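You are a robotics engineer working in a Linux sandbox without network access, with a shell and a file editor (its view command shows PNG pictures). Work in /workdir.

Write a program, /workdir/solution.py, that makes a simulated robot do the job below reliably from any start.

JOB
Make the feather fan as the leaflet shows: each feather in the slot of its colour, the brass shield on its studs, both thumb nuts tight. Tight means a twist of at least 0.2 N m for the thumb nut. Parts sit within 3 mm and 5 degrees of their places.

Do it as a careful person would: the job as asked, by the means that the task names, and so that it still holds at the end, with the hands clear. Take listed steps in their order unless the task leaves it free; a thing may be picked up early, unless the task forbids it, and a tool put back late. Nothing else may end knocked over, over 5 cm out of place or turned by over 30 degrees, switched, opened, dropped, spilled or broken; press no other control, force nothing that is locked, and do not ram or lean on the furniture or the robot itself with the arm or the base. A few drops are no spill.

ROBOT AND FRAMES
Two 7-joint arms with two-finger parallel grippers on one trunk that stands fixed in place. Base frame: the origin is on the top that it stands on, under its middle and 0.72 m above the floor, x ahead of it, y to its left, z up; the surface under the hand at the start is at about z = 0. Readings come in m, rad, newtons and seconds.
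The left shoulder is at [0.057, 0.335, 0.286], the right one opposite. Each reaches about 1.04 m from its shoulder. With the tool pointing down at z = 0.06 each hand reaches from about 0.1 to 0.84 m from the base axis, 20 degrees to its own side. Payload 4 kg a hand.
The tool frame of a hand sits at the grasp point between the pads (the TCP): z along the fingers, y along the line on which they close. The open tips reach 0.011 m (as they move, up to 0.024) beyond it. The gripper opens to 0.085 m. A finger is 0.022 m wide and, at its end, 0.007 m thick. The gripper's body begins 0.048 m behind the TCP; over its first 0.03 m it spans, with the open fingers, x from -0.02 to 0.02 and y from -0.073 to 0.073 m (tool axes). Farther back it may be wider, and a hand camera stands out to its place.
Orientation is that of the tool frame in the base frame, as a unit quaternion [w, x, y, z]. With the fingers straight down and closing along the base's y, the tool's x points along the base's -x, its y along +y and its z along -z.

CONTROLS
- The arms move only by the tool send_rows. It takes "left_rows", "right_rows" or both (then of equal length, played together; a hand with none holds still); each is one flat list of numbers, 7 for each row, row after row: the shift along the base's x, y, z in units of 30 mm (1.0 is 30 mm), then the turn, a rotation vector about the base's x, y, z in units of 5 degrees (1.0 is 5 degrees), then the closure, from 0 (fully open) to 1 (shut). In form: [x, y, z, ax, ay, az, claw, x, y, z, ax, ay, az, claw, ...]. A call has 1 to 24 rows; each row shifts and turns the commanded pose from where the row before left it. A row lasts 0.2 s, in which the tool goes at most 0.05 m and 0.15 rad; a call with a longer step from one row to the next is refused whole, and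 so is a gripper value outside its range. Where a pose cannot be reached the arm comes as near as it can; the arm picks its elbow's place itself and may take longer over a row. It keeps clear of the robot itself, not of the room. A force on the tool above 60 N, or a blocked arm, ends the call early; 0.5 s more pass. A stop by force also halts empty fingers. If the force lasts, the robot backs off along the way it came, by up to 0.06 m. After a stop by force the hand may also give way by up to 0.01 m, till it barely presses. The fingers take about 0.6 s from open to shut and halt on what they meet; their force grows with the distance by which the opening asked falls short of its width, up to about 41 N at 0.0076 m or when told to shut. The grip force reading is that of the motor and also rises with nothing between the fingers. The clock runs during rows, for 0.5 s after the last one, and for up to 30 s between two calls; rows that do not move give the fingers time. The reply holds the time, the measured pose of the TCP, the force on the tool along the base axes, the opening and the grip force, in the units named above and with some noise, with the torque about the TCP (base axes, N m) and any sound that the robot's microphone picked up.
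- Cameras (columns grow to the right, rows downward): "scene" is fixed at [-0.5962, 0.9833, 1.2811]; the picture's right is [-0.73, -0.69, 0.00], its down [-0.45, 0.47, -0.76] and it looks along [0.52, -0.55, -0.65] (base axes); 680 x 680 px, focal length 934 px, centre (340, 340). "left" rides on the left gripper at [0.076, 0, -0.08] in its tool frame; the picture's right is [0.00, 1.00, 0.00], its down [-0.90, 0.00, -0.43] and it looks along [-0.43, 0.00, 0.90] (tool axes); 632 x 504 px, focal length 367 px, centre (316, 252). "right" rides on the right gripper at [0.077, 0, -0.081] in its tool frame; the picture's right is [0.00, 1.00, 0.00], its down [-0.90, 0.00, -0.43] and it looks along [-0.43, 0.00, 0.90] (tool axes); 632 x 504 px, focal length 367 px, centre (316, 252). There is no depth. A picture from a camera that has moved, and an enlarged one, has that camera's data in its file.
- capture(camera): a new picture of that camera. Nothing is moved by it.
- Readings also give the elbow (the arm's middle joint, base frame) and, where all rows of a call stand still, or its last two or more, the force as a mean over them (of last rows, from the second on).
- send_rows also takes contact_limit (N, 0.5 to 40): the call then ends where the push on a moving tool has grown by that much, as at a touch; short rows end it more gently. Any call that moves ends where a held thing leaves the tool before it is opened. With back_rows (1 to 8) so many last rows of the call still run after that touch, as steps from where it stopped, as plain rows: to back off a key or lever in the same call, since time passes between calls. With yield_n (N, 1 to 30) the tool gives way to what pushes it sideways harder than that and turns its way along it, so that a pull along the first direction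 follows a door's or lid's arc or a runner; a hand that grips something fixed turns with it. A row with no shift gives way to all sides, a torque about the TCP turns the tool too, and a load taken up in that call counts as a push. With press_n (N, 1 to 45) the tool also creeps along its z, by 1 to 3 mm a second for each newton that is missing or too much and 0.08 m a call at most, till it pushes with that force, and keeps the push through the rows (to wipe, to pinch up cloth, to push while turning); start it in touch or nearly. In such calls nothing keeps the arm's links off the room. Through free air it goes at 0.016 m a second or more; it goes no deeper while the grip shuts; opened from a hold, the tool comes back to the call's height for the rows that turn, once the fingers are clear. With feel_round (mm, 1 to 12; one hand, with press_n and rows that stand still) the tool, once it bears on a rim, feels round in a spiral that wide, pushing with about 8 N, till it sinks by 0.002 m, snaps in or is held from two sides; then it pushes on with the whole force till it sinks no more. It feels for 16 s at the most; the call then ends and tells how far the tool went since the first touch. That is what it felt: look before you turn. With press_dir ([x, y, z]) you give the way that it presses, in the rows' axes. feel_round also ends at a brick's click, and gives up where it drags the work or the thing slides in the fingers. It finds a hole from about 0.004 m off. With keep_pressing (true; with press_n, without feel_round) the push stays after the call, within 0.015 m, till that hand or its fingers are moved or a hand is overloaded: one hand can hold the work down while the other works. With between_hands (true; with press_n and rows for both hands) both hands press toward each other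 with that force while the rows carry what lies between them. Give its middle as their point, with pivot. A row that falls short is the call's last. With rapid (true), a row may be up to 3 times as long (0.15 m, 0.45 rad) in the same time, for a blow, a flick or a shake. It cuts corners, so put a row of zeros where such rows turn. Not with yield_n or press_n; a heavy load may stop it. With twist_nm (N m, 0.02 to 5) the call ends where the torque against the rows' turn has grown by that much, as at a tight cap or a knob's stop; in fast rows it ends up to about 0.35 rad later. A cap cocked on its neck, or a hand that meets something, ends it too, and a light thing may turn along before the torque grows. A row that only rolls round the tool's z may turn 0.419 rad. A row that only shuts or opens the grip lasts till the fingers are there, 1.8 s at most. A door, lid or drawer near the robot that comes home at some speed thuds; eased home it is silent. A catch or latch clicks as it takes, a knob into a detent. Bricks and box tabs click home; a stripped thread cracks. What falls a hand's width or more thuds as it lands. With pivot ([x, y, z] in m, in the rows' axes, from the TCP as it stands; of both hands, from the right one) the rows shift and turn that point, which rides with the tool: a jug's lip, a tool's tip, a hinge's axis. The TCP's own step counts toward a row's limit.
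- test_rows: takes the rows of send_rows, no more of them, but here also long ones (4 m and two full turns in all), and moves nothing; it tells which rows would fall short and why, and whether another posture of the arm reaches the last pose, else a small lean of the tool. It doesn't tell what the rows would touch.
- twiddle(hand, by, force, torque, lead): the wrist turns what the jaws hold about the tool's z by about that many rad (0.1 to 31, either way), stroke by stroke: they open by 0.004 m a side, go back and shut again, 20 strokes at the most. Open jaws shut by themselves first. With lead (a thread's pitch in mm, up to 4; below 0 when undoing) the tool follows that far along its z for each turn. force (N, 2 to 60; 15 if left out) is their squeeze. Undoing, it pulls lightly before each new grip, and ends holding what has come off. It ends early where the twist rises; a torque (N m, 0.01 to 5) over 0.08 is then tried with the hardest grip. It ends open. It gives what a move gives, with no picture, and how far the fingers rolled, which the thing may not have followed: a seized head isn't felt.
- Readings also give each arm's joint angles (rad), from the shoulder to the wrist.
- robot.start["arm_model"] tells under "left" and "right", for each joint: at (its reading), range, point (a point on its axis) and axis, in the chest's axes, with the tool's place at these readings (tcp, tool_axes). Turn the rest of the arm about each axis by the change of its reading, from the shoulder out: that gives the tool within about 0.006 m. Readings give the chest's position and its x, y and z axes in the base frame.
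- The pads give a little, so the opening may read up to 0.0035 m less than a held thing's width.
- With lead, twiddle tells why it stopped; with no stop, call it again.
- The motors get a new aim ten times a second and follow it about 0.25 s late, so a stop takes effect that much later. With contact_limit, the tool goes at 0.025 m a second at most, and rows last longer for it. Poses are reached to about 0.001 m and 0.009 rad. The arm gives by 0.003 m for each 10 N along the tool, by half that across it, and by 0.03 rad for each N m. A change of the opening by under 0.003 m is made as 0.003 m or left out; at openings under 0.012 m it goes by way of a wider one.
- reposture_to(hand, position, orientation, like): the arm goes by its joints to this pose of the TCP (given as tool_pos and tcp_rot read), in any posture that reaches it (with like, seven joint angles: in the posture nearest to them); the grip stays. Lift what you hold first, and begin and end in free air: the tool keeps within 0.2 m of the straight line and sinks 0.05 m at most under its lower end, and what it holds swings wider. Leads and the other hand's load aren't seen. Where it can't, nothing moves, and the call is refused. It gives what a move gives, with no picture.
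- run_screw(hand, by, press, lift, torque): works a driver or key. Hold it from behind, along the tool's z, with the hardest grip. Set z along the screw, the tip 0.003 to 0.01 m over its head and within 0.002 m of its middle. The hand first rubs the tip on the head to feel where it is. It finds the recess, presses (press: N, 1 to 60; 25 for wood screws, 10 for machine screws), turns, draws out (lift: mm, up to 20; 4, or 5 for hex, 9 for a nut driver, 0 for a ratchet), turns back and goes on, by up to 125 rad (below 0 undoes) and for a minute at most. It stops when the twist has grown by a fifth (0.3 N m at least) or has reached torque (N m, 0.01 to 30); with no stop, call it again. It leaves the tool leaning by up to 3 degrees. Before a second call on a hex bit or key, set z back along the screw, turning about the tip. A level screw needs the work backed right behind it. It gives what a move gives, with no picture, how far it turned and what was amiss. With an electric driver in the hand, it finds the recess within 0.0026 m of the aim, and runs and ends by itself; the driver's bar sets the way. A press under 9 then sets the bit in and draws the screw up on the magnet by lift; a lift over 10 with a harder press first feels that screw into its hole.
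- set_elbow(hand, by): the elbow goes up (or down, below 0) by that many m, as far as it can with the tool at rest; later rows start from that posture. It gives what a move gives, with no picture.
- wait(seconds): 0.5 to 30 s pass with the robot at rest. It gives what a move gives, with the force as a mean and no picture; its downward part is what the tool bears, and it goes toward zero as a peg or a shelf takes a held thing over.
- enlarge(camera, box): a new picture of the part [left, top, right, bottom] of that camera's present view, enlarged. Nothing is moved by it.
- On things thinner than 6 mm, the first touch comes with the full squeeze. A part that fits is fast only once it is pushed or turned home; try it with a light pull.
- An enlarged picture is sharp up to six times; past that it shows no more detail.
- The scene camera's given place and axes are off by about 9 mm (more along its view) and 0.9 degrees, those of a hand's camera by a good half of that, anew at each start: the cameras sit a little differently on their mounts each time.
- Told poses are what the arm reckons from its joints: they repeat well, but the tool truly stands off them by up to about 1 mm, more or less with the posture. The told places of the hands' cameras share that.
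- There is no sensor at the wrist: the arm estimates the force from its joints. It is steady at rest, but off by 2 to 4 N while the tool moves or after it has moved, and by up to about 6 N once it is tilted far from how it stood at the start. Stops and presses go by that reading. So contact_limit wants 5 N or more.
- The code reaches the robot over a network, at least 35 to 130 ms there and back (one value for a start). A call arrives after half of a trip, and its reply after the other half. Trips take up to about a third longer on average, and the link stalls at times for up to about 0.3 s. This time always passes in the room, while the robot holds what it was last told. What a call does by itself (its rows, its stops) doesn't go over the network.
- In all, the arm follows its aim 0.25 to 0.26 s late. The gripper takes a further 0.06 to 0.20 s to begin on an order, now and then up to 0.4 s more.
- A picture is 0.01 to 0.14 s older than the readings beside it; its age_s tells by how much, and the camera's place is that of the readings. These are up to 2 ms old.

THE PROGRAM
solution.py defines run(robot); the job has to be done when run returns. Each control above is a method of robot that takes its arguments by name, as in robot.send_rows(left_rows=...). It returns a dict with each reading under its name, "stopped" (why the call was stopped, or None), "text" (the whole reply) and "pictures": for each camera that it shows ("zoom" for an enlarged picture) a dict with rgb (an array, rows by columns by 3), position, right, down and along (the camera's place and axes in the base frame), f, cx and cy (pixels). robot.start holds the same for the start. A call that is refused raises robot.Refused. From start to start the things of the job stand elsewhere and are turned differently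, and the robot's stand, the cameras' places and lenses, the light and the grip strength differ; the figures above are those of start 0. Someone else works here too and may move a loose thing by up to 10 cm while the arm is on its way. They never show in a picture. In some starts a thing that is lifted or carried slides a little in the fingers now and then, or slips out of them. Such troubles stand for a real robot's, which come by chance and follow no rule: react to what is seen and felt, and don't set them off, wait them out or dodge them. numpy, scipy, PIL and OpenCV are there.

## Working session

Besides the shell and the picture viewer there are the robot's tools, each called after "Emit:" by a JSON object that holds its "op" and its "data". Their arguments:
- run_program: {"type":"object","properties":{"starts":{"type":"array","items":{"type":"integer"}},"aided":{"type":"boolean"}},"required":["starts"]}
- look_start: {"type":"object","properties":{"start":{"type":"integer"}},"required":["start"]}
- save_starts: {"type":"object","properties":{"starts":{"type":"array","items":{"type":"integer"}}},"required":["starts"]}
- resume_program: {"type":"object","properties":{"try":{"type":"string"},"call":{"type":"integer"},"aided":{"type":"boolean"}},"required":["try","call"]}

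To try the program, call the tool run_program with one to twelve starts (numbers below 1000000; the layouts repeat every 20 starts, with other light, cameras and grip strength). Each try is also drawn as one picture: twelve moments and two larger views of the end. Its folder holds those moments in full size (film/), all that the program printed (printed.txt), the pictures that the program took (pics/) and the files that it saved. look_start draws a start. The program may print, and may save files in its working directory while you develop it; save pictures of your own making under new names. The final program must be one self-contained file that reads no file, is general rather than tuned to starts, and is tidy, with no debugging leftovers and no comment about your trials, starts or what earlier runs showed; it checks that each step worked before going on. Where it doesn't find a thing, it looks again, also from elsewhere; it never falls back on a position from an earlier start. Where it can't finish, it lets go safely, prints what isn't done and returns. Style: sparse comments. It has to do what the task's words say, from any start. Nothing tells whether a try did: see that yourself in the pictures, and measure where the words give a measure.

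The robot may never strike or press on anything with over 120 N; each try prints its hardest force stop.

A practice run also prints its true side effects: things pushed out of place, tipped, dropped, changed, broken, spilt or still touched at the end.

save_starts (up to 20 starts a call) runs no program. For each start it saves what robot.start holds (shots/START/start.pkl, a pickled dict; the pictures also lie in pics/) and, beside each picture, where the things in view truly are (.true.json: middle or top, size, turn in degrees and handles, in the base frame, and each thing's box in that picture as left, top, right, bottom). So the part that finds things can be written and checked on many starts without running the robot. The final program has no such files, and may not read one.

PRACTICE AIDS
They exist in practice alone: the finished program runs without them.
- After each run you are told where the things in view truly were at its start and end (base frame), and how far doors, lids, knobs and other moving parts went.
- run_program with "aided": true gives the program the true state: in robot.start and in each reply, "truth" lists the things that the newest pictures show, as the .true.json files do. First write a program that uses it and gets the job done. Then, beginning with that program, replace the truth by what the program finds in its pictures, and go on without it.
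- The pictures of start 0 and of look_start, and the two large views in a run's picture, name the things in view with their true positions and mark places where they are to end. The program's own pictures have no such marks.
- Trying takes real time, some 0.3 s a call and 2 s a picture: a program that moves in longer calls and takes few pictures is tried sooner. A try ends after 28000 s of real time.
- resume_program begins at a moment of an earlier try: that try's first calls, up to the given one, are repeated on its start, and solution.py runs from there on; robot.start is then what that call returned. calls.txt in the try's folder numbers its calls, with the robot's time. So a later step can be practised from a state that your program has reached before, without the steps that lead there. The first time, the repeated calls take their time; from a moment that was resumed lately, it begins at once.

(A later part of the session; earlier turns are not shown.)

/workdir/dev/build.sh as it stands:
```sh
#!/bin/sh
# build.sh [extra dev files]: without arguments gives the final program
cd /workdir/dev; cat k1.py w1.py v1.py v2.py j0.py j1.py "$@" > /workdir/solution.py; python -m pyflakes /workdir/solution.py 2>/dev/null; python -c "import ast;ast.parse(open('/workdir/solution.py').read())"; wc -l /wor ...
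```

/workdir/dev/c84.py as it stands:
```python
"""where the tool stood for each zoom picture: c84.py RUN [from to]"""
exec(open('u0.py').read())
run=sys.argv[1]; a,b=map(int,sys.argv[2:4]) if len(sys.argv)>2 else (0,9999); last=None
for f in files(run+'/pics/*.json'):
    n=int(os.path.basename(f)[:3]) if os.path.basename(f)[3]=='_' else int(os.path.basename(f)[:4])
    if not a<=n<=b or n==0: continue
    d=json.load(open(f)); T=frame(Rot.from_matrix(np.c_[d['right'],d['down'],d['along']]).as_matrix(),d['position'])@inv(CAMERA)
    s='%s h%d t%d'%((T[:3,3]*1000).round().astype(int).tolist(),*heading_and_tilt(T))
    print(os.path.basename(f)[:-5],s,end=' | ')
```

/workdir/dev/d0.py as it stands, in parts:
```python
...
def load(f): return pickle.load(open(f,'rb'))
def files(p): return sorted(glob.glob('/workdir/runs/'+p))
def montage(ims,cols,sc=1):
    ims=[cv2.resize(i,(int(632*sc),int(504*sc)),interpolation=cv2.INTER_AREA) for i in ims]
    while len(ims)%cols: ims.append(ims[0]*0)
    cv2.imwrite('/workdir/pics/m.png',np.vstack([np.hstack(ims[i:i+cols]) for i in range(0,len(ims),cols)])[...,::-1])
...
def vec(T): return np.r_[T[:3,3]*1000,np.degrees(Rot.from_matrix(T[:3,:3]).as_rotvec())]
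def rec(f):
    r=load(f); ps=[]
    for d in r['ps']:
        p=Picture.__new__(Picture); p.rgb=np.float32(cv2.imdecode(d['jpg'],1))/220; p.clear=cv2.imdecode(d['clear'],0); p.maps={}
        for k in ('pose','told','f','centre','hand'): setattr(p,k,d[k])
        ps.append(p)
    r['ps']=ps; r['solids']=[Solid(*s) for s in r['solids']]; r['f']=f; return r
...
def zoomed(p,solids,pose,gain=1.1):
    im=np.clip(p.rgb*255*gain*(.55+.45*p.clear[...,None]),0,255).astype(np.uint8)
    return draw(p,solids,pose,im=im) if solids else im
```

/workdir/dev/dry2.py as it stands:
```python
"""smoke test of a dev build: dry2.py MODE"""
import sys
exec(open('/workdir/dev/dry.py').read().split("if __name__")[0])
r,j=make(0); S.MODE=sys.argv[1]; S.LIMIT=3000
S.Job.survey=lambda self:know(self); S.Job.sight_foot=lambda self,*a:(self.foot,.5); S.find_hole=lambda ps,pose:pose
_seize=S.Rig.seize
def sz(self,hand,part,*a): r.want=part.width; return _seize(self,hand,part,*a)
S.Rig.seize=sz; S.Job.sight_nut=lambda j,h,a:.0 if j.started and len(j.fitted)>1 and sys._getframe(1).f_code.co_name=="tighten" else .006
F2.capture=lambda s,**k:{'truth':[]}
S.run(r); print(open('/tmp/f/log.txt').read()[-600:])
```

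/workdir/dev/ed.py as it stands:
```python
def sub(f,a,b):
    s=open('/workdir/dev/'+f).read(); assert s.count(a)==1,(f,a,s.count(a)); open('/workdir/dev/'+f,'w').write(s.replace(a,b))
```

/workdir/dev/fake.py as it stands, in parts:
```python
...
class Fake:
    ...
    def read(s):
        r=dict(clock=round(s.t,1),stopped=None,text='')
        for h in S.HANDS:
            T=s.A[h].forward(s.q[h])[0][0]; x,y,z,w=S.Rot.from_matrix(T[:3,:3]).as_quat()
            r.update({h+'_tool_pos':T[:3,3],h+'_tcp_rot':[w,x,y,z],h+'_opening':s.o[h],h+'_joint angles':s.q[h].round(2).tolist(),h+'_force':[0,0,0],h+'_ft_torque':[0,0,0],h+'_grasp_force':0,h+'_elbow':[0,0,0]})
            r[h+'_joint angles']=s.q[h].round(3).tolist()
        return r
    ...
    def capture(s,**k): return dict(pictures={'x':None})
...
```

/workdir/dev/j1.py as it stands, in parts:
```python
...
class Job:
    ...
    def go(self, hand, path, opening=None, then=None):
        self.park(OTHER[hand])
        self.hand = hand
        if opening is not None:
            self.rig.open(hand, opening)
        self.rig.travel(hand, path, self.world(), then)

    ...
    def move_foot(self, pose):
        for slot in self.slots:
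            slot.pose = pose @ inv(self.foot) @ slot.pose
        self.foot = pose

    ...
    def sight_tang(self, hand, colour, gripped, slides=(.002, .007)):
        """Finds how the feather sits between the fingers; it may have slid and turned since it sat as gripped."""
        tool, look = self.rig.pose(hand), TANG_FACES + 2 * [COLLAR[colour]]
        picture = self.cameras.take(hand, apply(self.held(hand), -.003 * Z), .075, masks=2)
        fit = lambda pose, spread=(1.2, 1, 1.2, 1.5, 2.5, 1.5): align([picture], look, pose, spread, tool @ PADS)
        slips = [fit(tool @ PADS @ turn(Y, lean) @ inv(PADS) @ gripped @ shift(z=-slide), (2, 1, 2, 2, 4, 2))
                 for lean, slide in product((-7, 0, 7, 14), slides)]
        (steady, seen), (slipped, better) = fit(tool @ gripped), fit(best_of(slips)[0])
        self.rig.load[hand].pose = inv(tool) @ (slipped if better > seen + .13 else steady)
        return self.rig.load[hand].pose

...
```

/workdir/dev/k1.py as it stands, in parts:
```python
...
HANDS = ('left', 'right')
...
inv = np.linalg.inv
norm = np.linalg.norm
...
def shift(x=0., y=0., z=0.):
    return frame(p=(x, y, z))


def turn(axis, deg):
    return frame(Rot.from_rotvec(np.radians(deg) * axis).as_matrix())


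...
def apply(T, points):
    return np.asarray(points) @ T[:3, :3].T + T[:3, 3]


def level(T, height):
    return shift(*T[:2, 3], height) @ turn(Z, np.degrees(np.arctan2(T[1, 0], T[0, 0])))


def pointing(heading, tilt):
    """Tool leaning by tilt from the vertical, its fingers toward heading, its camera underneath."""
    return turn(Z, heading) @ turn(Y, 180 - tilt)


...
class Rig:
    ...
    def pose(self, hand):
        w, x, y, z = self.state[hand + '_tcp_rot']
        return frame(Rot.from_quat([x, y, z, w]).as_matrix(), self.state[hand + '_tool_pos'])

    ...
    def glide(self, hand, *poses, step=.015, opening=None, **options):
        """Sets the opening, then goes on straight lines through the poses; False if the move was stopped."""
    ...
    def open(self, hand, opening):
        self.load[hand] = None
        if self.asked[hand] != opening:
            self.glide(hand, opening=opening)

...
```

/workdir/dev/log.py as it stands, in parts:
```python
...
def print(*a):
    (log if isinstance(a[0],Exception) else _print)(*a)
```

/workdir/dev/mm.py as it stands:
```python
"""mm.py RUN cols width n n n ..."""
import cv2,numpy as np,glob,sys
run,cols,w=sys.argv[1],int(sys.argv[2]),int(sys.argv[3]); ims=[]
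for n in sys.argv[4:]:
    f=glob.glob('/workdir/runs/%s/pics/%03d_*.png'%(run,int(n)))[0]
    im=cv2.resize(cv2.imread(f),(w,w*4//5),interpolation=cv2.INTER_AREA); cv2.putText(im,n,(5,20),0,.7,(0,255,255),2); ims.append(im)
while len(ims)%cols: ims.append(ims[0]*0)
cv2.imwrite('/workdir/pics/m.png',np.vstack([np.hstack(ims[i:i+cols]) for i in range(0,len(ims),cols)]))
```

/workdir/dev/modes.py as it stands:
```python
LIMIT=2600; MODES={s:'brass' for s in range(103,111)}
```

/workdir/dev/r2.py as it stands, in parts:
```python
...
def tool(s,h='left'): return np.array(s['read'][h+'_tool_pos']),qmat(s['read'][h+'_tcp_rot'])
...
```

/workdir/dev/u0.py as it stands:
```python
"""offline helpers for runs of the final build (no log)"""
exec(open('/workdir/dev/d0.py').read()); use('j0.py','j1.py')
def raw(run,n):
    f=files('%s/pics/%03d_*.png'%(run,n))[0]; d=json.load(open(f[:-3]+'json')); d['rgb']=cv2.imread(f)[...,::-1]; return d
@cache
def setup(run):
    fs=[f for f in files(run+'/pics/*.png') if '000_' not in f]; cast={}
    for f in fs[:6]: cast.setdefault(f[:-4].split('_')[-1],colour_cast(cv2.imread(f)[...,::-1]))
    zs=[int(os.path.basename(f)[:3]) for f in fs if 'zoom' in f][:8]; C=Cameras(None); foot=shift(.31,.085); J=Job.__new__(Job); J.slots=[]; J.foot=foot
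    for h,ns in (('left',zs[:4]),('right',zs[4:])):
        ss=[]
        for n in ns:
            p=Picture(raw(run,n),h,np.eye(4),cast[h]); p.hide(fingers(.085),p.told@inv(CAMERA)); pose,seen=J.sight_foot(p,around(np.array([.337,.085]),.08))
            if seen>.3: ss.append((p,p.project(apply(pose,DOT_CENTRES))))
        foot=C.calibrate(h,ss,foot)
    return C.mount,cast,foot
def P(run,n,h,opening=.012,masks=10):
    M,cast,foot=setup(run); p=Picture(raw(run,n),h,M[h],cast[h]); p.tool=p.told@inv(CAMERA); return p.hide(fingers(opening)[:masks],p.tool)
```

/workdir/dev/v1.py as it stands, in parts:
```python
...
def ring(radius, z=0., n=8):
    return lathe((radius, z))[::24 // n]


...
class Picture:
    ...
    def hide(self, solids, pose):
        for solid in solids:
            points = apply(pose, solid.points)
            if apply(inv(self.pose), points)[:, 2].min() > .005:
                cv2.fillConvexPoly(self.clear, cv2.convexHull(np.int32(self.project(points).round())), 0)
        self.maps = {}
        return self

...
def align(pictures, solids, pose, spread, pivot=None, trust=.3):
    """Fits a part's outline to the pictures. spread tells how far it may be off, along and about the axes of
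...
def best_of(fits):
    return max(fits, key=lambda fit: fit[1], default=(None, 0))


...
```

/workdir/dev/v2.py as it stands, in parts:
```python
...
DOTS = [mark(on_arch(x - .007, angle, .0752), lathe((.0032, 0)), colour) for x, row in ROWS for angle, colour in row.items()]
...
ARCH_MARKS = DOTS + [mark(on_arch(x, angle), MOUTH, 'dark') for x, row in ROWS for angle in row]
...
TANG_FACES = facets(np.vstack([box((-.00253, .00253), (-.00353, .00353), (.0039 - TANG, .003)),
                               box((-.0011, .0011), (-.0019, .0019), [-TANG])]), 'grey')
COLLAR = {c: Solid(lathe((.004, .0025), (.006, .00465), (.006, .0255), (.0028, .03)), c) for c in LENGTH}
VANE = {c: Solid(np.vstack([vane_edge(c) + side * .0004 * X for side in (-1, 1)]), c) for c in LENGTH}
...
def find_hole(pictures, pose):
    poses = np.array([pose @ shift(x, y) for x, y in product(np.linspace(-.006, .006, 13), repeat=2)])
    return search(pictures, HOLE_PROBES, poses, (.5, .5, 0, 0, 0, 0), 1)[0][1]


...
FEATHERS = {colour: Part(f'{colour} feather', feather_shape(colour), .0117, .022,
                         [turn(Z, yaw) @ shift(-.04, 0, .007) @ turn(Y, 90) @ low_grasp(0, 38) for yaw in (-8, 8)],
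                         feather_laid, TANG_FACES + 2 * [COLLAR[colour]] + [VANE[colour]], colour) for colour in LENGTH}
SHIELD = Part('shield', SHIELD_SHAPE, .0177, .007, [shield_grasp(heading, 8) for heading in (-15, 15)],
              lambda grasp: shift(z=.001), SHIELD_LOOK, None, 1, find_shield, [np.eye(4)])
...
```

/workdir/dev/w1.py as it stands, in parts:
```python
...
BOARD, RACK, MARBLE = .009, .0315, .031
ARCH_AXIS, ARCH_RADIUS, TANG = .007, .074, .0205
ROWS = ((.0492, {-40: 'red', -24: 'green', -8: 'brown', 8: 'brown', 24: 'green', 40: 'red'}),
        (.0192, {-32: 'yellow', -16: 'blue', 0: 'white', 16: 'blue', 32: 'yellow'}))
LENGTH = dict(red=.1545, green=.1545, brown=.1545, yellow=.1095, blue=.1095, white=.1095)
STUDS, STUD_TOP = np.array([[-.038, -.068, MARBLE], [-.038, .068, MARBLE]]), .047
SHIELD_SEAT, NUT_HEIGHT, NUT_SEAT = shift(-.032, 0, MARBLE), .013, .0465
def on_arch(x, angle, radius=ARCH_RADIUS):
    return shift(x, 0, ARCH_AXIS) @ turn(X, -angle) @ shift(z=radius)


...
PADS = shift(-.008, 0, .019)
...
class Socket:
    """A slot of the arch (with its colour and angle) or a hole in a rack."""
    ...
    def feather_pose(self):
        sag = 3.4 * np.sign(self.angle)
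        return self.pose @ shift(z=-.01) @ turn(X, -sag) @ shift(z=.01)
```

```bash
cd /workdir/dev; cat > c89.py <<'E'
exec(open('u0.py').read())
o=load('/tmp/tang.pkl'); n=np.array([norm(r[3][[0,2]]) for r in o]); idx=list(np.nonzero(n>3.5)[0])+list(np.nonzero(n<=2)[0][::25])
TIP=[f for f in TANG_FACES if f.points[:,2].max()<0]
def run(p,tool,gripped,look,hyp,spread):
    fit=lambda pose,spread=(1.2,1,1.2,1.5,2.5,1.5): align([p],look,pose,spread,tool@PADS)
    slips=[fit(tool@PADS@shift(dx)@turn(Y,lean)@inv(PADS)@gripped@shift(z=-slide),spread) for lean,slide,dx in hyp]
    return fit(tool@gripped),fit(best_of(slips)[0])
H0=[(a,s,0) for a,s in product((-7,0,7,14),(.002,.007))]
H1=[(a,s,0) for a,s in product((0,7,14),(.002,.007))]
H2=[(4,.002,0),(7,.003,-.002),(7,.007,-.002),(11,.007,-.005),(0,.004,0)]
out=[]
for i in idx[int(sys.argv[1])::2]:
    f,colour,centre,off,tilt=o[i]; r=rec(f); p=r['ps'][0]; tool=r['pivot']@inv(PADS); gripped=inv(tool)@r['pose']; base=TANG_FACES+2*[COLLAR[colour]]; res=[]
    for look,H in ((base,H0),(base+2*TIP,H1),(base+2*TIP,H2)):
        res.append([(inv(tool)[:3,:3]@(centre-apply(T,(LENGTH[colour]-TANG)/2*Z))*1000,s) for T,s in run(p,tool,gripped,look,H,(2,1,2,2,4,2))])
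    out.append((f,off,res))
pickle.dump(out,open('/tmp/c89_%s.pkl'%sys.argv[1],'wb'))
E
time (timeout 570 python c89.py 0 & timeout 570 python c89.py 1; wait); python - <<'E'
import pickle,numpy as np
o=pickle.load(open('/tmp/c89_0.pkl','rb'))+pickle.load(open('/tmp/c89_1.pkl','rb')); N=lambda v:np.linalg.norm(v[[0,2]])
for name,sel in (('big',[r for r in o if N(r[1])>4.5]),('mid',[r for r in o if 3.5<N(r[1])<=4.5]),('none',[r for r in o if N(r[1])<=2])):
    print(name,len(sel),'prior %.2f'%np.mean([N(r[1]) for r in sel]))
    for v in range(3):
        print('  v',v,'steady %.2f slipped %.2f'%tuple(np.mean([N(r[2][v][k][0]) for r in sel]) for k in (0,1)),[(m,round(float(np.mean(e:=[N(r[2][v][int(r[2][v][1][1]>r[2][v][0][1]+m)][0]) for r in sel])),2),round(float(np.max(e)),1)) for m in (.03,.06,.09,.13)])
E
```

```text
big 30 prior 5.69
  v 0 steady 5.49 slipped 4.67 [(0.03, 4.73, 6.6), (0.06, 4.73, 6.6), (0.09, 4.95, 11.4), (0.13, 5.09, 11.4)]
  v 1 steady 5.32 slipped 5.02 [(0.03, 4.7, 6.6), (0.06, 4.86, 10.0), (0.09, 4.86, 10.0), (0.13, 4.86, 10.0)]
  v 2 steady 5.32 slipped 5.96 [(0.03, 5.15, 16.5), (0.06, 4.87, 10.0), (0.09, 4.87, 10.0), (0.13, 4.87, 10.0)]
mid 48 prior 3.98
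  v 0 steady 3.97 slipped 4.34 [(0.03, 4.02, 5.4), (0.06, 4.02, 5.4), (0.09, 3.96, 5.4), (0.13, 3.96, 5.4)]
  v 1 steady 3.98 slipped 4.55 [(0.03, 4.04, 6.0), (0.06, 3.98, 6.0), (0.09, 3.98, 6.0), (0.13, 3.98, 6.0)]
  v 2 steady 3.98 slipped 5.61 [(0.03, 4.15, 9.8), (0.06, 4.04, 6.0), (0.09, 3.98, 6.0), (0.13, 3.98, 6.0)]
none 44 prior 1.02
  v 0 steady 1.16 slipped 1.77 [(0.03, 1.27, 4.3), (0.06, 1.16, 2.4), (0.09, 1.16, 2.4), (0.13, 1.16, 2.4)]
  v 1 steady 1.26 slipped 1.78 [(0.03, 1.36, 3.9), (0.06, 1.26, 2.6), (0.09, 1.26, 2.6), (0.13, 1.26, 2.6)]
  v 2 steady 1.26 slipped 2.34 [(0.03, 1.52, 8.0), (0.06, 1.26, 2.6), (0.09, 1.26, 2.6), (0.13, 1.26, 2.6)]
real	1m17.695s
user	2m31.733s
sys	0m0.248s
```

```bash
cd /workdir/dev; sed -e 's/idx=list.*$/idx=list(range(len(o)))/' -e 's/((base,H0),(base+2\*TIP,H1),(base+2\*TIP,H2))/((base,H0),(base+2*TIP,H1))/' -e 's/c89_/c90_/' c89.py > c90.py; sed -i 's/res.append(\[(inv(tool)\[:3,:3\]@(centre-apply(T,(LENGTH\[colour\]-TANG)\/2\*Z))\*1000,s)/res.append([(inv(tool)[:3,:3]@(centre-apply(T,(LENGTH[colour]-TANG)\/2*Z))*1000,s,p.project(apply(T,-TANG*Z))*.15\/p.f*1000)/' c90.py; grep -n "res.append" c90.py; (python c90.py 0 & python c90.py 1; wait)
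```

```text
15:        res.append([(inv(tool)[:3,:3]@(centre-apply(T,(LENGTH[colour]-TANG)/2*Z))*1000,s,p.project(apply(T,-TANG*Z))*.15/p.f*1000) for T,s in run(p,tool,gripped,look,H,(2,1,2,2,4,2))])
```

```bash
cd /workdir/dev; python - <<'E'
import pickle,numpy as np
np.set_printoptions(precision=1,suppress=True)
o=pickle.load(open('/tmp/c90_0.pkl','rb'))+pickle.load(open('/tmp/c90_1.pkl','rb')); N=lambda v:np.linalg.norm(v[[0,2]])
print(len(o))
for v in (0,1):
    for m in (.05,.07,.09,.11,.13):
        sel=[r for r in o if r[2][v][1][1]>r[2][v][0][1]+m]; d=[N(r[2][v][1][0])-N(r[2][v][0][0]) for r in sel]
        print(v,m,len(sel),'better',sum(x<-1 for x in d),'worse',sum(x>1 for x in d),'worst %.1f'%max(d))
for r in o:
    a=r[2][0][int(r[2][0][1][1]>r[2][0][0][1]+.13)]; b=r[2][1][int(r[2][1][1][1]>r[2][1][0][1]+.1)]
    if np.linalg.norm(a[2]-b[2])>.7: print(r[0][14:-4],r[1],'old',a[0],'new',b[0],'tip moved',b[2]-a[2],'%.2f %.2f'%(r[2][1][0][1],r[2][1][1][1]))
E
```

```text
1324
0 0.05 32 better 4 worse 17 worst 4.2
0 0.07 21 better 3 worse 10 worst 3.0
0 0.09 13 better 3 worse 3 worst 3.0
0 0.11 9 better 2 worse 2 worst 2.1
0 0.13 9 better 2 worse 2 worst 2.1
1 0.05 31 better 5 worse 17 worst 6.3
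1 0.07 20 better 3 worse 11 worst 3.4
1 0.09 14 better 3 worse 7 worst 3.4
1 0.11 9 better 3 worse 4 worst 2.0
1 0.13 8 better 3 worse 3 worst 2.0
025_start76/a0083 [-0.3  0.2  0.4] old [-0.1  0.6  0.8] new [0.4 1.5 0.2] tip moved [-2.6 -0.5] 0.29 0.23
026_start82/a0262 [-1.1 -0.5  2. ] old [-1.  -0.8  1.4] new [-2.  -0.5  0.8] tip moved [ 0.2 -0.7] 0.27 0.36
026_start86/a0113 [-0.4  0.3 -0.2] old [-1.   0.5  0.1] new [ 1.4  0.3 -1.3] tip moved [-0. -1.] 0.28 0.31
026_start86/a0119 [-0.2  0.7 -0.1] old [-0.9  0.9 -0.1] new [ 0.7  0.7 -0.9] tip moved [-0.  -0.8] 0.27 0.29
027_start100/a0049 [ 0.6 -0.7  1.5] old [ 0.7 -1.1  1.5] new [ 2.7 -0.8  0.6] tip moved [ 0.1 -0.9] 0.31 0.30
027_start99/a0058 [10.   0.2 -3.4] old [10.8 -0.8 -3.7] new [ 8.7 -1.  -4.9] tip moved [-0.  -2.4] 0.18 0.24
024_start58/a0156 [0.9 0.2 0.1] old [ 0.6 -0.4  0.2] new [ 3.  -0.6 -1.2] tip moved [ 0.  -0.9] 0.34 0.37
026_start82/a0078 [ 1.1 -0.7 -1.7] old [ 0.9 -0.3 -1.6] new [ 2.6 -0.5 -3.3] tip moved [ 0.  -0.9] 0.37 0.36
026_start82/a0254 [-0.7 -0.4  2.3] old [-0.6 -0.9  2. ] new [-0.1 -1.6  1.7] tip moved [-0.5 -1.2] 0.27 0.36
026_start82/a0265 [-0.6  0.   1.8] old [-0.4 -0.4  1.7] new [-2.4 -0.3 -0.1] tip moved [-0.2 -4.9] 0.24 0.36
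026_start82/a0271 [-1.1  0.1  1.8] old [-0.7  0.1  1.3] new [-0.8 -0.  -2. ] tip moved [ 0.1 -4.2] 0.26 0.36
026_start82/a0277 [-1.  -0.4  1.9] old [-0.8 -0.8  1.4] new [-0.1 -0.5  0.4] tip moved [ 0.1 -0.8] 0.26 0.36
026_start84/a0162 [-0.5  1.2  1. ] old [-0.4  0.9  1.5] new [1.  0.9 0.2] tip moved [ 0.  -0.7] 0.38 0.38
026_start86/a0122 [-1.   0.3 -0.5] old [-1.   0.3 -0.4] new [ 0.9  0.2 -1.2] tip moved [ 0.  -0.9] 0.28 0.30
026_start86/a0133 [-1.5  0.8 -0.4] old [-1.4  0.9 -0. ] new [ 0.5  0.8 -1.1] tip moved [-0.  -1.1] 0.29 0.32
027_start99/a0056 [ 8.8 -0.7 -4.1] old [ 8.8  0.1 -3.5] new [ 3.3 -1.2 -4.1] tip moved [-1.8 -2.6] 0.17 0.30
```

```bash
cd /workdir/dev; python - <<'E'
from ed import sub
sub('j1.py',"for lean, slide in product((-7, 0, 7, 14), slides)]","for lean, slide in product((-7, 0, 7, 14), slides) if lean >= 0 or slide < 0]")
E
cat > e31.py <<'E'
def run(robot):
    r0=robot.capture(camera='left'); st=dict(robot.start)
    import pickle; old=pickle.load(open('/workdir/shots/0/start.pkl','rb')) if 'arm_model' not in st else st
    robot.start.setdefault('arm_model',old['arm_model'])
    j=Job(robot); rig=j.rig; j.move_foot(shift(.31,.085)); j.surveyed=True
    j.holes=[Socket(shift(x,y,RACK)) for x,y in [(.3,.265),(.3,.327),(.3,.389),(.38,.295),(.38,.357),(.38,.419),(.3,-.235),(.3,-.297),(.3,-.359),(.38,-.265),(.38,-.327)]]
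    for s in j.slots: s.holds=s.colour
    j.fitted=[(SHIELD,SHIELD_SEAT)]
    for n,hand in ((0,'right'),(1,'left')):
        axis=j.foot@shift(*STUDS[n]); at=level(axis,NUT_SEAT+.001)@shift(z=-.0075)@pointing(0,0)@shift(z=-.023)
        yaw=lambda:[(t.get('yaw'),t['centre']) for t in (robot.capture(camera=hand).get('truth') or []) if 'nut' in t['name'] and norm(t['centre'][:2]-axis[:2,3])<.03]
        j.go(hand,[shift(z=.05)@at,at],.034); rig.glide(hand,at,step=.01); print(hand,'before',yaw())
        for tq in (.2,.3):
            r=robot.twiddle(hand=hand,by=.3,torque=tq,lead=1); rig.state=r; rig.asked[hand]=1
            print(tq,r['stopped'],'|',r['text'][:160].replace('\n',' ')); rig.open(hand,.034); print('after',yaw()); rig.glide(hand,at)
        rig.glide(hand,shift(z=.04)@rig.pose(hand))
E
./build.sh e31.py; ls ../shots | head -3
```

```text
1783 /workdir/solution.py
0
1
10
```

Emit:
{"op": "resume_program", "data": {"try": "029_start204", "call": 695, "aided": true}}

```text
start 204: the program ran to its end; ended at 1588 s after 31 calls; force stops 0; side effects: none; picture: runs/031_start204/film.png
truly, at the start (base frame, m): marble fan foot middle [0.31, 0.085, 0.045], turned -90.0 degrees; red feather middle [0.3, 0.389, 0.098], turned -90.0 degrees; green feather middle [0.38, 0.419, 0.098], turned -90.0 degrees; brown feather middle [0.3, 0.265, 0.098], turned -90.0 degrees; brown feather middle [0.38, 0.295, 0.098], turned -90.0 degrees; green feather middle [0.38, 0.357, 0.098], turned -90.0 degrees; red feather middle [0.3, 0.327, 0.098], turned -90.0 degrees; yellow feather middle [0.38, -0.265, 0.076], turned -90.0 degrees; blue feather middle [0.3, -0.235, 0.076], turned -90.0 degrees; white feather middle [0.38, -0.327,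 0.076], turned -90.0 degrees; blue feather middle [0.3, -0.359, 0.076], turned -90.0 degrees; yellow feather middle [0.3, -0.297, 0.076], turned -90.0 degrees; brass shield middle [0.215, -0.29, 0.044], turned -90.0 degrees; thumb nut middle [0.215, 0.27, 0.016], turned -90.0 degrees; thumb nut middle [0.215, 0.34, 0.016], turned -90.0 degrees; feather fan leaflet middle [0.595, -0.3, 0.133], turned -90.0 degrees
truly, at the end (base frame, m): marble fan foot middle [0.31, 0.085, 0.045], turned -90.0 degrees; red feather middle [0.358, -0.009, 0.111], turned -90.0 degrees; green feather middle [0.361, 0.146, 0.132], turned -90.0 degrees; brown feather middle [0.355, 0.109, 0.144], turned -90.0 degrees; brown feather middle [0.355, 0.061, 0.144], turned -90.0 degrees; green feather middle [0.355, 0.023, 0.132], turned -90.0 degrees; red feather middle [0.363, 0.179, 0.111], turned -90.0 degrees; yellow feather middle [0.329, 0.15, 0.104], turned -90.0 degrees; blue feather middle [0.33, 0.121, 0.119], turned -90.0 degrees; white feather middle [0.328, 0.088, 0.124], turned -90.0 degrees; blue feather middle [0.331, 0.049, 0.119], turned -90.0 degrees; yellow feather middle [0.329, 0.02, 0.104], turned -90.0 degrees; brass shield middle [0.285, 0.086, 0.057], turned -90.0 degrees; thumb nut middle [0.272, 0.153, 0.04], turned -56.0 degrees; thumb nut middle [0.271, 0.017, 0.04], turned -58.0 degrees; feather board middle [0.33, 0.0, 0.016], turned -90.0 degrees
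right before [(-58.0, [0.272, 0.017, 0.04])]
0.2 None | clock: 1541.0 left_tool_pos: [0.3401, 0.5199, 0.3399] left_tcp_rot: [0.152, 0.689, 0.692, -0.153] left_force: [-1.5, 0.3, -0.9] left_mean force: [-1.56, 0.23, -
after [(-58.0, [0.272, 0.017, 0.04])]
0.3 None | clock: 1548.6 left_tool_pos: [0.3401, 0.5199, 0.3399] left_tcp_rot: [0.152, 0.689, 0.692, -0.153] left_force: [-1.4, 0.1, -0.8] left_mean force: [-1.48, 0.07, -
after [(-58.0, [0.271, 0.017, 0.04])]
left before [(-56.0, [0.272, 0.153, 0.04])]
0.2 None | clock: 1577.7 left_tool_pos: [0.272, 0.1526, 0.0636] left_tcp_rot: [0.0, 0.15, 0.989, 0.0] left_force: [-1.2, -1.4, -0.3] left_mean force: [-1.18, -1.22, -0.13]
after [(-56.0, [0.272, 0.153, 0.04])]
0.3 None | clock: 1585.0 left_tool_pos: [0.2723, 0.1526, 0.0632] left_tcp_rot: [0.002, 0.151, 0.989, -0.001] left_force: [-2.1, 0.1, -0.7] left_mean force: [-1.88, 0.07, -
after [(-56.0, [0.272, 0.153, 0.04])]
```

```bash
cd /workdir/dev; grep -n "Glare can" -B5 -A4 j1.py; grep -n "lean >= 0\|< .24" j1.py; ./build.sh log.py start.py modes.py e24.py; timeout 400 python dry2.py natural 2>&1 | tail -3; grep -c "MISHAP\|Traceback" /tmp/f/log.txt; ./build.sh; cp ../solution.py old/solution_032.py
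```

```text
327-        picture.hide(FEATHERS[colour].look, self.held(hand))
328-        if socket.colour:
329-            fit = lambda foot: align([picture], ARCH_MARKS, foot, (1, 1, .6, 0, 0, 0))
330-            foot, seen = best_of([fit(self.foot), fit(align([picture], DOTS, self.foot, (3, 3, 1, 0, 0, 0))[0])])
331-            if seen < .22:
332:                # Glare can wash the dots out; the slot's mouth stays dark.
333-                foot, seen = best_of([(foot, seen), fit(find_hole([picture], socket.pose) @ inv(socket.pose) @ self.foot)])
334-            seat = foot @ inv(self.foot) @ socket.pose
335-        else:
336-            seat, seen = align([picture], HOLE_MARKS, find_hole([picture], socket.pose), (.6, .6, .5, 0, 0, 0))
218:        if seen < .1 or seen + share([picture], apply(pose, COLLAR_AXIS), colour) / 2 < .24:
320:                 for lean, slide in product((-7, 0, 7, 14), slides) if lean >= 0 or slide < 0]
1931 /workdir/solution.py
1063.8 END []
1063.8 real 61

0
1767 /workdir/solution.py
```

```bash
cd /workdir/dev; cat > c91.py <<'E'
exec(open('u0.py').read())
run='029_start204'; M,cast,foot=setup(run); ims=[]
S=[Socket(foot@on_arch(x,a),c,a,c) for x,row in ROWS for a,c in row.items()]; tgt=[s for s in S if s.angle==-32][0]
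for h in HANDS:
    p=P(run,324,h)
    for s in S[:6]+S[-2:]: p.hide([COLLAR[s.holds],VANE[s.holds]],s.feather_pose())
    p.hide(FEATHERS['yellow'].look,tgt.pose@shift(z=TANG+.006))
    fit=lambda T:align([p],ARCH_MARKS,T,(1,1,.6,0,0,0))
    r=[fit(foot),fit(align([p],DOTS,foot,(3,3,1,0,0,0))[0]),fit(find_hole([p],tgt.pose)@inv(tgt.pose)@foot)]
    print(h,[(vec(T)[:3].round(1).tolist(),round(float(s),2)) for T,s in r]); ims+=[zoomed(p,ARCH_MARKS,T) for T,s in r]
montage(ims,3,.75)
E
python c91.py; python c84.py 029_start207 560 700 | cut -c1-1500
```

```text
left [([309.3, 84.3, -0.5], 0.29), ([310.0, 84.0, -1.7], 0.33), ([316.0, 85.1, -0.4], 0.12)]
right [([310.9, 85.9, 0.1], 0.07), ([313.0, 87.0, 0.3], 0.09), ([313.1, 81.5, -3.6], 0.09)]
572_zoom [257, 10, 109] h40 t8 | 593_zoom [258, 10, 109] h40 t7 | 614_zoom [258, 10, 109] h38 t7 | 635_zoom [258, 10, 110] h39 t7 | 641_left [231, 255, 258] h179 t22 | 643_left [230, 415, 258] h-179 t22 | 669_left [169, 412, 264] h-110 t0 | 674_zoom [268, 257, 128] h-14 t7 | 676_zoom [255, 312, 69] h-16 t8 | 682_zoom [257, 148, 110] h39 t7 | 687_zoom [258, 146, 109] h40 t7 | 689_zoom [258, 147, 109] h40 t7 | 
```

View /workdir/pics/m.png

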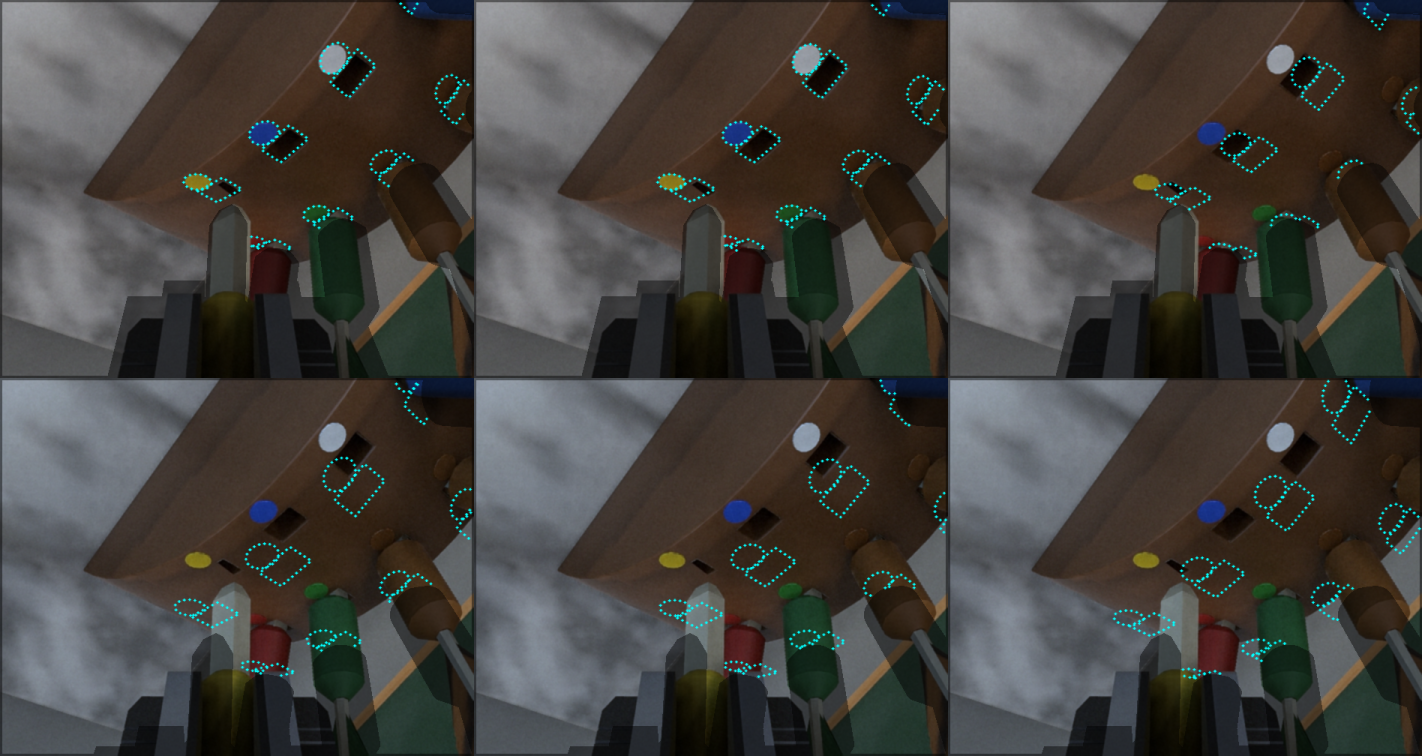

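```bash
cd /workdir/dev; cat > c92.py <<'E'
exec(open('u0.py').read())
run='029_start204'; M,cast,foot=setup(run); print(vec(foot),[vec(M[h]) for h in HANDS],cast)
F={h:json.load(open('/workdir/runs/%s/pics/000_%s.json'%(run,h)))['f'] for h in HANDS}; print(F)
for f in files(run+'/pics/*zoom.json'):
    n=int(os.path.basename(f)[:3]); d=json.load(open(f))
    if n<80 or 310<n<365: print(n,d['f'],{h:round(632*F[h]/d['f'],2) for h in HANDS})
E
python c92.py; python mm.py 029_start204 4 400 314 321 323 324 328 330 359 360
```

```text
[310.668  86.13    0.      0.      0.     -0.399] [array([ -1.813,   2.61 , -11.756,  -0.723,   0.128,  -0.254]), array([ 2.562, -6.025,  2.208,  0.286, -0.292,  0.24 ])] {'right': array([1.146, 1.022, 0.853]), 'left': array([1.085, 1.025, 0.899])}
{'left': 367.1, 'right': 367.1}
23 774.1 {'left': 299.71, 'right': 299.71}
26 819.7 {'left': 283.04, 'right': 283.04}
30 774.1 {'left': 299.71, 'right': 299.71}
34 773.3 {'left': 300.02, 'right': 300.02}
39 774.1 {'left': 299.71, 'right': 299.71}
41 822.2 {'left': 282.18, 'right': 282.18}
44 774.1 {'left': 299.71, 'right': 299.71}
48 774.1 {'left': 299.71, 'right': 299.71}
69 694.6 {'left': 334.02, 'right': 334.02}
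71 696.7 {'left': 333.01, 'right': 333.01}
74 695.5 {'left': 333.58, 'right': 333.58}
79 1391.0 {'left': 166.79, 'right': 166.79}
314 1434.1 {'left': 161.78, 'right': 161.78}
321 1234.0 {'left': 188.01, 'right': 188.01}
323 1240.6 {'left': 187.01, 'right': 187.01}
324 906.2 {'left': 256.02, 'right': 256.02}
328 1240.6 {'left': 187.01, 'right': 187.01}
330 1240.6 {'left': 187.01, 'right': 187.01}
331 915.9 {'left': 253.31, 'right': 253.31}
337 1432.0 {'left': 162.02, 'right': 162.02}
345 501.4 {'left': 462.72, 'right': 462.72}
351 1456.7 {'left': 159.27, 'right': 159.27}
357 1254.0 {'left': 185.01, 'right': 185.01}
359 1258.5 {'left': 184.35, 'right': 184.35}
360 935.4 {'left': 248.03, 'right': 248.03}
```

```bash
cd /workdir/dev; cat > c93.py <<'E'
exec(open('u0.py').read())
run='029_start204'; M,cast,foot0=setup(run); rng=np.random.default_rng(0)
S=[Socket(foot0@on_arch(x,a),c,a,c) for x,row in ROWS for a,c in row.items()]; tgt=[s for s in S if s.angle==-32][0]
p=P(run,324,'left')
for s in S[:6]+S[-2:]: p.hide([COLLAR[s.holds],VANE[s.holds]],s.feather_pose())
p.hide(FEATHERS['yellow'].look,tgt.pose@shift(z=TANG+.006))
fit=lambda T:align([p],ARCH_MARKS,T,(1,1,.6,0,0,0))
for sd in (.0003,.001,.002,.003):
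    o=[]
    for k in range(14):
        foot=foot0@shift(*rng.normal(0,sd,3)); o.append('%.2f/%.2f'%(fit(foot)[1],fit(align([p],DOTS,foot,(3,3,1,0,0,0))[0])[1]))
    print(sd,' '.join(o))
E
python c93.py
```

```text
0.0003 0.29/0.33 0.29/0.33 0.32/0.33 0.29/0.33 0.31/0.33 0.31/0.33 0.29/0.33 0.29/0.33 0.32/0.33 0.29/0.33 0.29/0.33 0.29/0.33 0.29/0.33 0.29/0.33
0.001 0.11/0.14 0.12/0.27 0.10/0.14 0.28/0.33 0.28/0.33 0.33/0.33 0.27/0.32 0.29/0.33 0.10/0.14 0.28/0.33 0.14/0.14 0.28/0.32 0.11/0.31 0.33/0.33
0.002 0.27/0.32 0.12/0.14 0.10/0.33 0.26/0.28 0.33/0.33 0.26/0.27 0.27/0.27 0.27/0.32 0.09/0.33 0.29/0.33 0.13/0.14 0.10/0.14 0.10/0.14 0.32/0.33
0.003 0.09/0.33 0.27/0.32 0.08/0.11 0.08/0.08 0.08/0.32 0.11/0.14 0.25/0.33 0.14/0.26 0.33/0.33 0.09/0.33 0.31/0.33 0.10/0.33 0.11/0.20 0.28/0.33
```

View /workdir/pics/m.png

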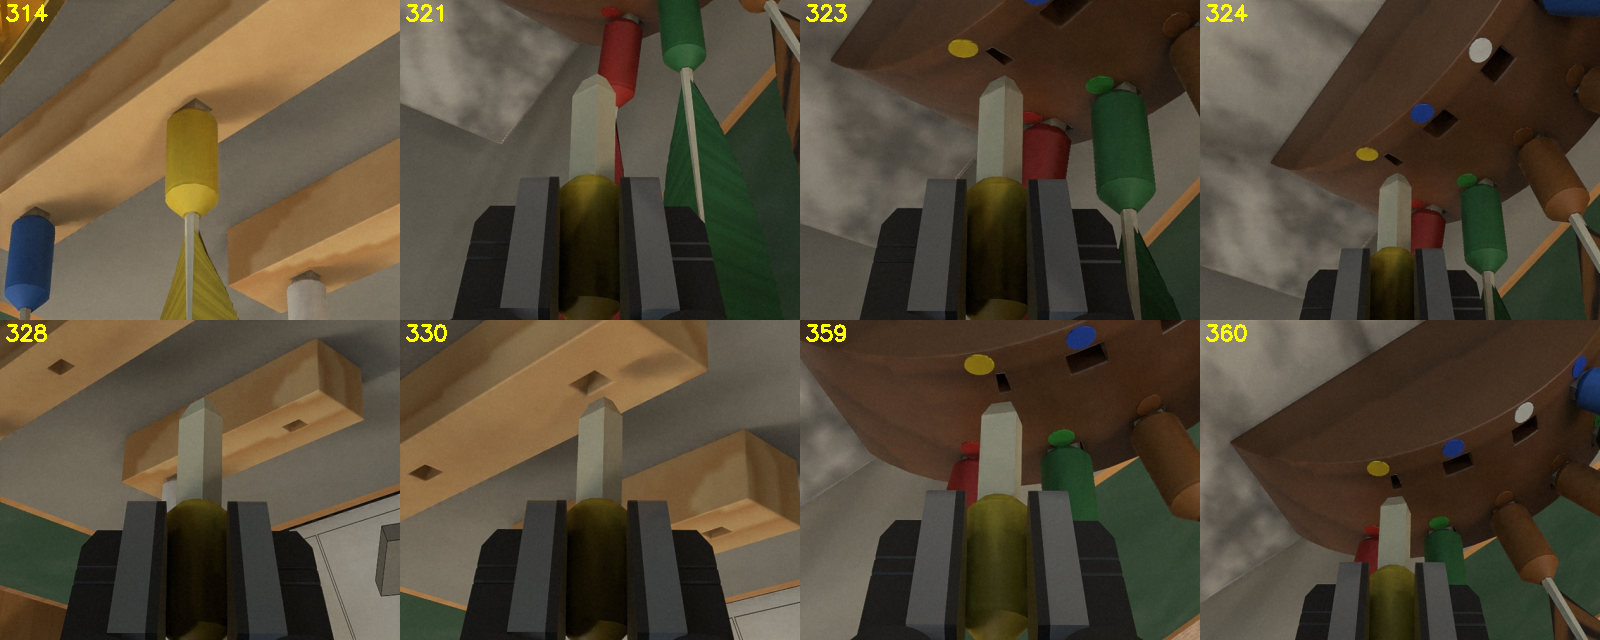

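```bash
cd /workdir/dev; cat > c94.py <<'E'
exec(open('u0.py').read())
rng=np.random.default_rng(0)
for run,n,angle,col,filled in (('029_start204',324,-32,'yellow',[0,1,2,3,4,5,9,10]),('029_start208',195,40,'red',[0,1,2,3,4]),('029_start208',295,40,'red',[0,1,2,3,4])):
    M,cast,foot0=setup(run); S=[Socket(foot0@on_arch(x,a),c,a,c) for x,row in ROWS for a,c in row.items()]; tgt=[s for s in S if s.angle==angle][0]
    p=P(run,n,'left')
    for i in filled: p.hide([COLLAR[S[i].holds],VANE[S[i].holds]],S[i].feather_pose())
    p.hide(FEATHERS[col].look,tgt.pose@shift(z=TANG+.006))
    fit=lambda T:align([p],ARCH_MARKS,T,(1,1,.6,0,0,0))
    for k in range(6):
        foot=foot0@shift(*rng.normal(0,.001,3)); t=time.time(); seat=lambda T:(inv(tgt.pose)@T@inv(foot0)@tgt.pose)[:3,3]*1000
        a=best_of(fit(foot@shift(*d)) for d in np.r_[ring(.003),ring(.006,n=12)]); t=time.time()-t
        sock=foot@inv(foot0)@tgt.pose; b=fit(find_hole([p],sock)@inv(sock)@foot)
        print(run,n,'multi %.2f'%a[1],seat(a[0]).round(1),'%.1fs'%t,'mouth %.2f'%b[1],seat(b[0]).round(1))
E
python c94.py
```

```text
029_start204 324 multi 0.28 [-1.6 -1.7  0.8] 0.9s mouth 0.14 [ 4.1 -1.3  1.4]
029_start204 324 multi 0.30 [-1.3 -2.3  0.3] 0.9s mouth 0.14 [ 4.2 -1.3  1.4]
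029_start204 324 multi 0.33 [-0.7 -2.7 -0.2] 0.9s mouth 0.09 [ 8.7 -3.5 -0.7]
029_start204 324 multi 0.32 [-0.8 -2.6 -0.1] 1.0s mouth 0.33 [-0.3 -3.  -0.6]
029_start204 324 multi 0.33 [-0.4 -2.9 -0.5] 1.0s mouth 0.27 [ 1.9 -4.5 -2.1]
029_start204 324 multi 0.33 [-0.8 -2.7 -0.2] 0.9s mouth 0.14 [ 4.8 -1.7  1. ]
029_start208 195 multi 0.28 [-2.4 -4.1 -3.1] 0.5s mouth 0.29 [ 2.5 -2.8  0.6]
029_start208 195 multi 0.28 [-0.7 -3.6 -1.8] 0.4s mouth 0.28 [ 1.5 -3.1 -0.1]
029_start208 195 multi 0.27 [-2.7 -4.2 -3.4] 0.5s mouth 0.27 [ 1.  -3.2 -0.4]
029_start208 195 multi 0.28 [-1.1 -3.7 -2.2] 0.4s mouth 0.28 [ 1.6 -3.1 -0. ]
029_start208 195 multi 0.28 [-1.3 -3.7 -2.3] 0.5s mouth 0.28 [ 1.3 -3.1 -0.2]
029_start208 195 multi 0.28 [-2.3 -4.2 -3.1] 0.5s mouth 0.29 [ 2.2 -2.9  0.4]
029_start208 295 multi 0.29 [-0.8 -3.6 -1.5] 0.4s mouth 0.28 [ 2.1 -2.8  0.5]
029_start208 295 multi 0.29 [-0.7 -3.6 -1.4] 0.4s mouth 0.28 [ 1.8 -2.9  0.3]
029_start208 295 multi 0.29 [-2.1 -4.  -2.4] 0.4s mouth 0.28 [ 2.3 -2.7  0.6]
029_start208 295 multi 0.28 [-1.9 -4.  -2.2] 0.4s mouth 0.23 [ 4.6 -2.1  2.2]
029_start208 295 multi 0.29 [-1.5 -3.8 -2. ] 0.5s mouth 0.27 [ 2.7 -2.6  0.9]
029_start208 295 multi 0.30 [-1.3 -3.7 -1.8] 0.4s mouth 0.28 [ 2.  -2.8  0.4]
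```

```bash
cd /workdir/dev; python - <<'E'
from ed import sub
sub('j1.py',"""                # Glare can wash the dots out; the slot's mouth stays dark.
                foot, seen = best_of([(foot, seen), fit(find_hole([picture], socket.pose) @ inv(socket.pose) @ self.foot)])
""","""                across_view = np.r_[ring(.003), ring(.006, n=12)] @ picture.pose[:3, :3].T
                foot, seen = best_of([(foot, seen)] + [fit(shift(*way) @ self.foot) for way in across_view])
""")
E
sed -i 's/a=best_of(fit(foot@shift(\*d)) for d in np.r_\[ring(.003),ring(.006,n=12)\])/a=best_of(fit(shift(*d)@foot) for d in np.r_[ring(.003),ring(.006,n=12)]@p.pose[:3,:3].T)/' c94.py; python c94.py | cut -c1-60; python mm.py 029_start207 4 400 641 643 669 674 676 635 682 687;  python c84.py 029_start207 440 572 | cut -c1-1800; sed -n 590,660p ../runs/029_start207/calls.txt | awk '{printf "%s:%s ", $1, substr($4,1,4)}'
```

```text
029_start204 324 multi 0.32 [-0.9 -2.6 -0.1] 1.0s mouth 0.14
029_start204 324 multi 0.33 [-0.8 -2.7 -0.2] 1.0s mouth 0.14
029_start204 324 multi 0.33 [-0.6 -2.8 -0.3] 1.0s mouth 0.09
029_start204 324 multi 0.33 [-0.8 -2.7 -0.1] 1.0s mouth 0.33
029_start204 324 multi 0.31 [-1.2 -2.4  0.2] 1.0s mouth 0.27
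029_start204 324 multi 0.33 [-0.7 -2.7 -0.3] 1.0s mouth 0.14
029_start208 195 multi 0.29 [ 1.8 -2.9  0.2] 0.5s mouth 0.29
029_start208 195 multi 0.29 [ 1.9 -3.   0.2] 0.5s mouth 0.28
029_start208 195 multi 0.28 [ 1.7 -3.   0.1] 0.5s mouth 0.27
029_start208 195 multi 0.27 [-0.2 -3.4 -1.4] 0.5s mouth 0.28
029_start208 195 multi 0.27 [ 0.7 -3.3 -0.6] 0.5s mouth 0.28
029_start208 195 multi 0.29 [ 1.7 -3.   0.2] 0.5s mouth 0.29
029_start208 295 multi 0.27 [ 0.  -3.3 -1. ] 0.5s mouth 0.28
029_start208 295 multi 0.17 [ 1.9 -4.9  0.3] 0.5s mouth 0.28
029_start208 295 multi 0.27 [ 2.1 -2.8  0.5] 0.5s mouth 0.28
029_start208 295 multi 0.28 [ 1.7 -2.9  0.2] 0.4s mouth 0.23
029_start208 295 multi 0.27 [ 2.5 -2.7  0.7] 0.5s mouth 0.27
029_start208 295 multi 0.28 [-0.3 -3.4 -1.2] 0.5s mouth 0.28
441_zoom [293, -28, 167] h58 t42 | 443_zoom [312, 9, 120] h56 t42 | 444_zoom [312, 9, 120] h56 t42 | 450_zoom [292, -26, 166] h58 t42 | 456_zoom [292, -35, 163] h60 t46 | 458_zoom [312, 7, 122] h57 t43 | 459_zoom [312, 7, 121] h57 t43 | 466_zoom [293, -26, 165] h57 t42 | 469_zoom [219, -233, 141] h-30 t8 | 471_zoom [204, -288, 78] h-28 t7 | 481_left [272, 86, 123] h-30 t7 | 483_left [275, 85, 84] h-25 t6 | 490_left [273, 85, 110] h-22 t7 | 499_zoom [232, 281, 129] h57 t8 | 501_zoom [212, 334, 67] h60 t7 | 506_zoom [327, 83, 258] h179 t22 | 508_zoom [228, 83, 247] h-166 t0 | 511_zoom [252, 140, 247] h-171 t0 | 514_zoom [236, 216, 128] h14 t8 | 516_zoom [210, 266, 67] h14 t8 | 522_zoom [258, 12, 109] h40 t7 | 528_zoom [258, 10, 110] h42 t7 | 530_zoom [258, 10, 110] h42 t7 | 551_zoom [258, 10, 109] h39 t7 | 572_zoom [257, 10, 109] h40 t8 | 
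590:capt 591:repo 592:repo 593:repo 594:repo 595:repo 596:repo 597:capt 598:repo 599:send 600:repo 601:repo 602:enla 603:send 604:enla 605:send 606:send 607:send 608:send 609:repo 610:enla 611:send 612:send 613:send 614:send 615:enla 616:repo 617:enla 618:send 619:send 620:send 621:send 622:send 623:send 624:send 625:send 626:send 627:send 628:send 629:send 630:send 631:send 632:send 633:send 634:send 635:send 636:repo 637:enla 638:send 639:send 640:send 641:send 642:send 643:send 644:send 645:send 646:send 647:send 648:send 649:send 650:send 651:send 652:send 653:send 654:send 655:send 656:repo 657:enla 658:send 659:send 660:send 
```

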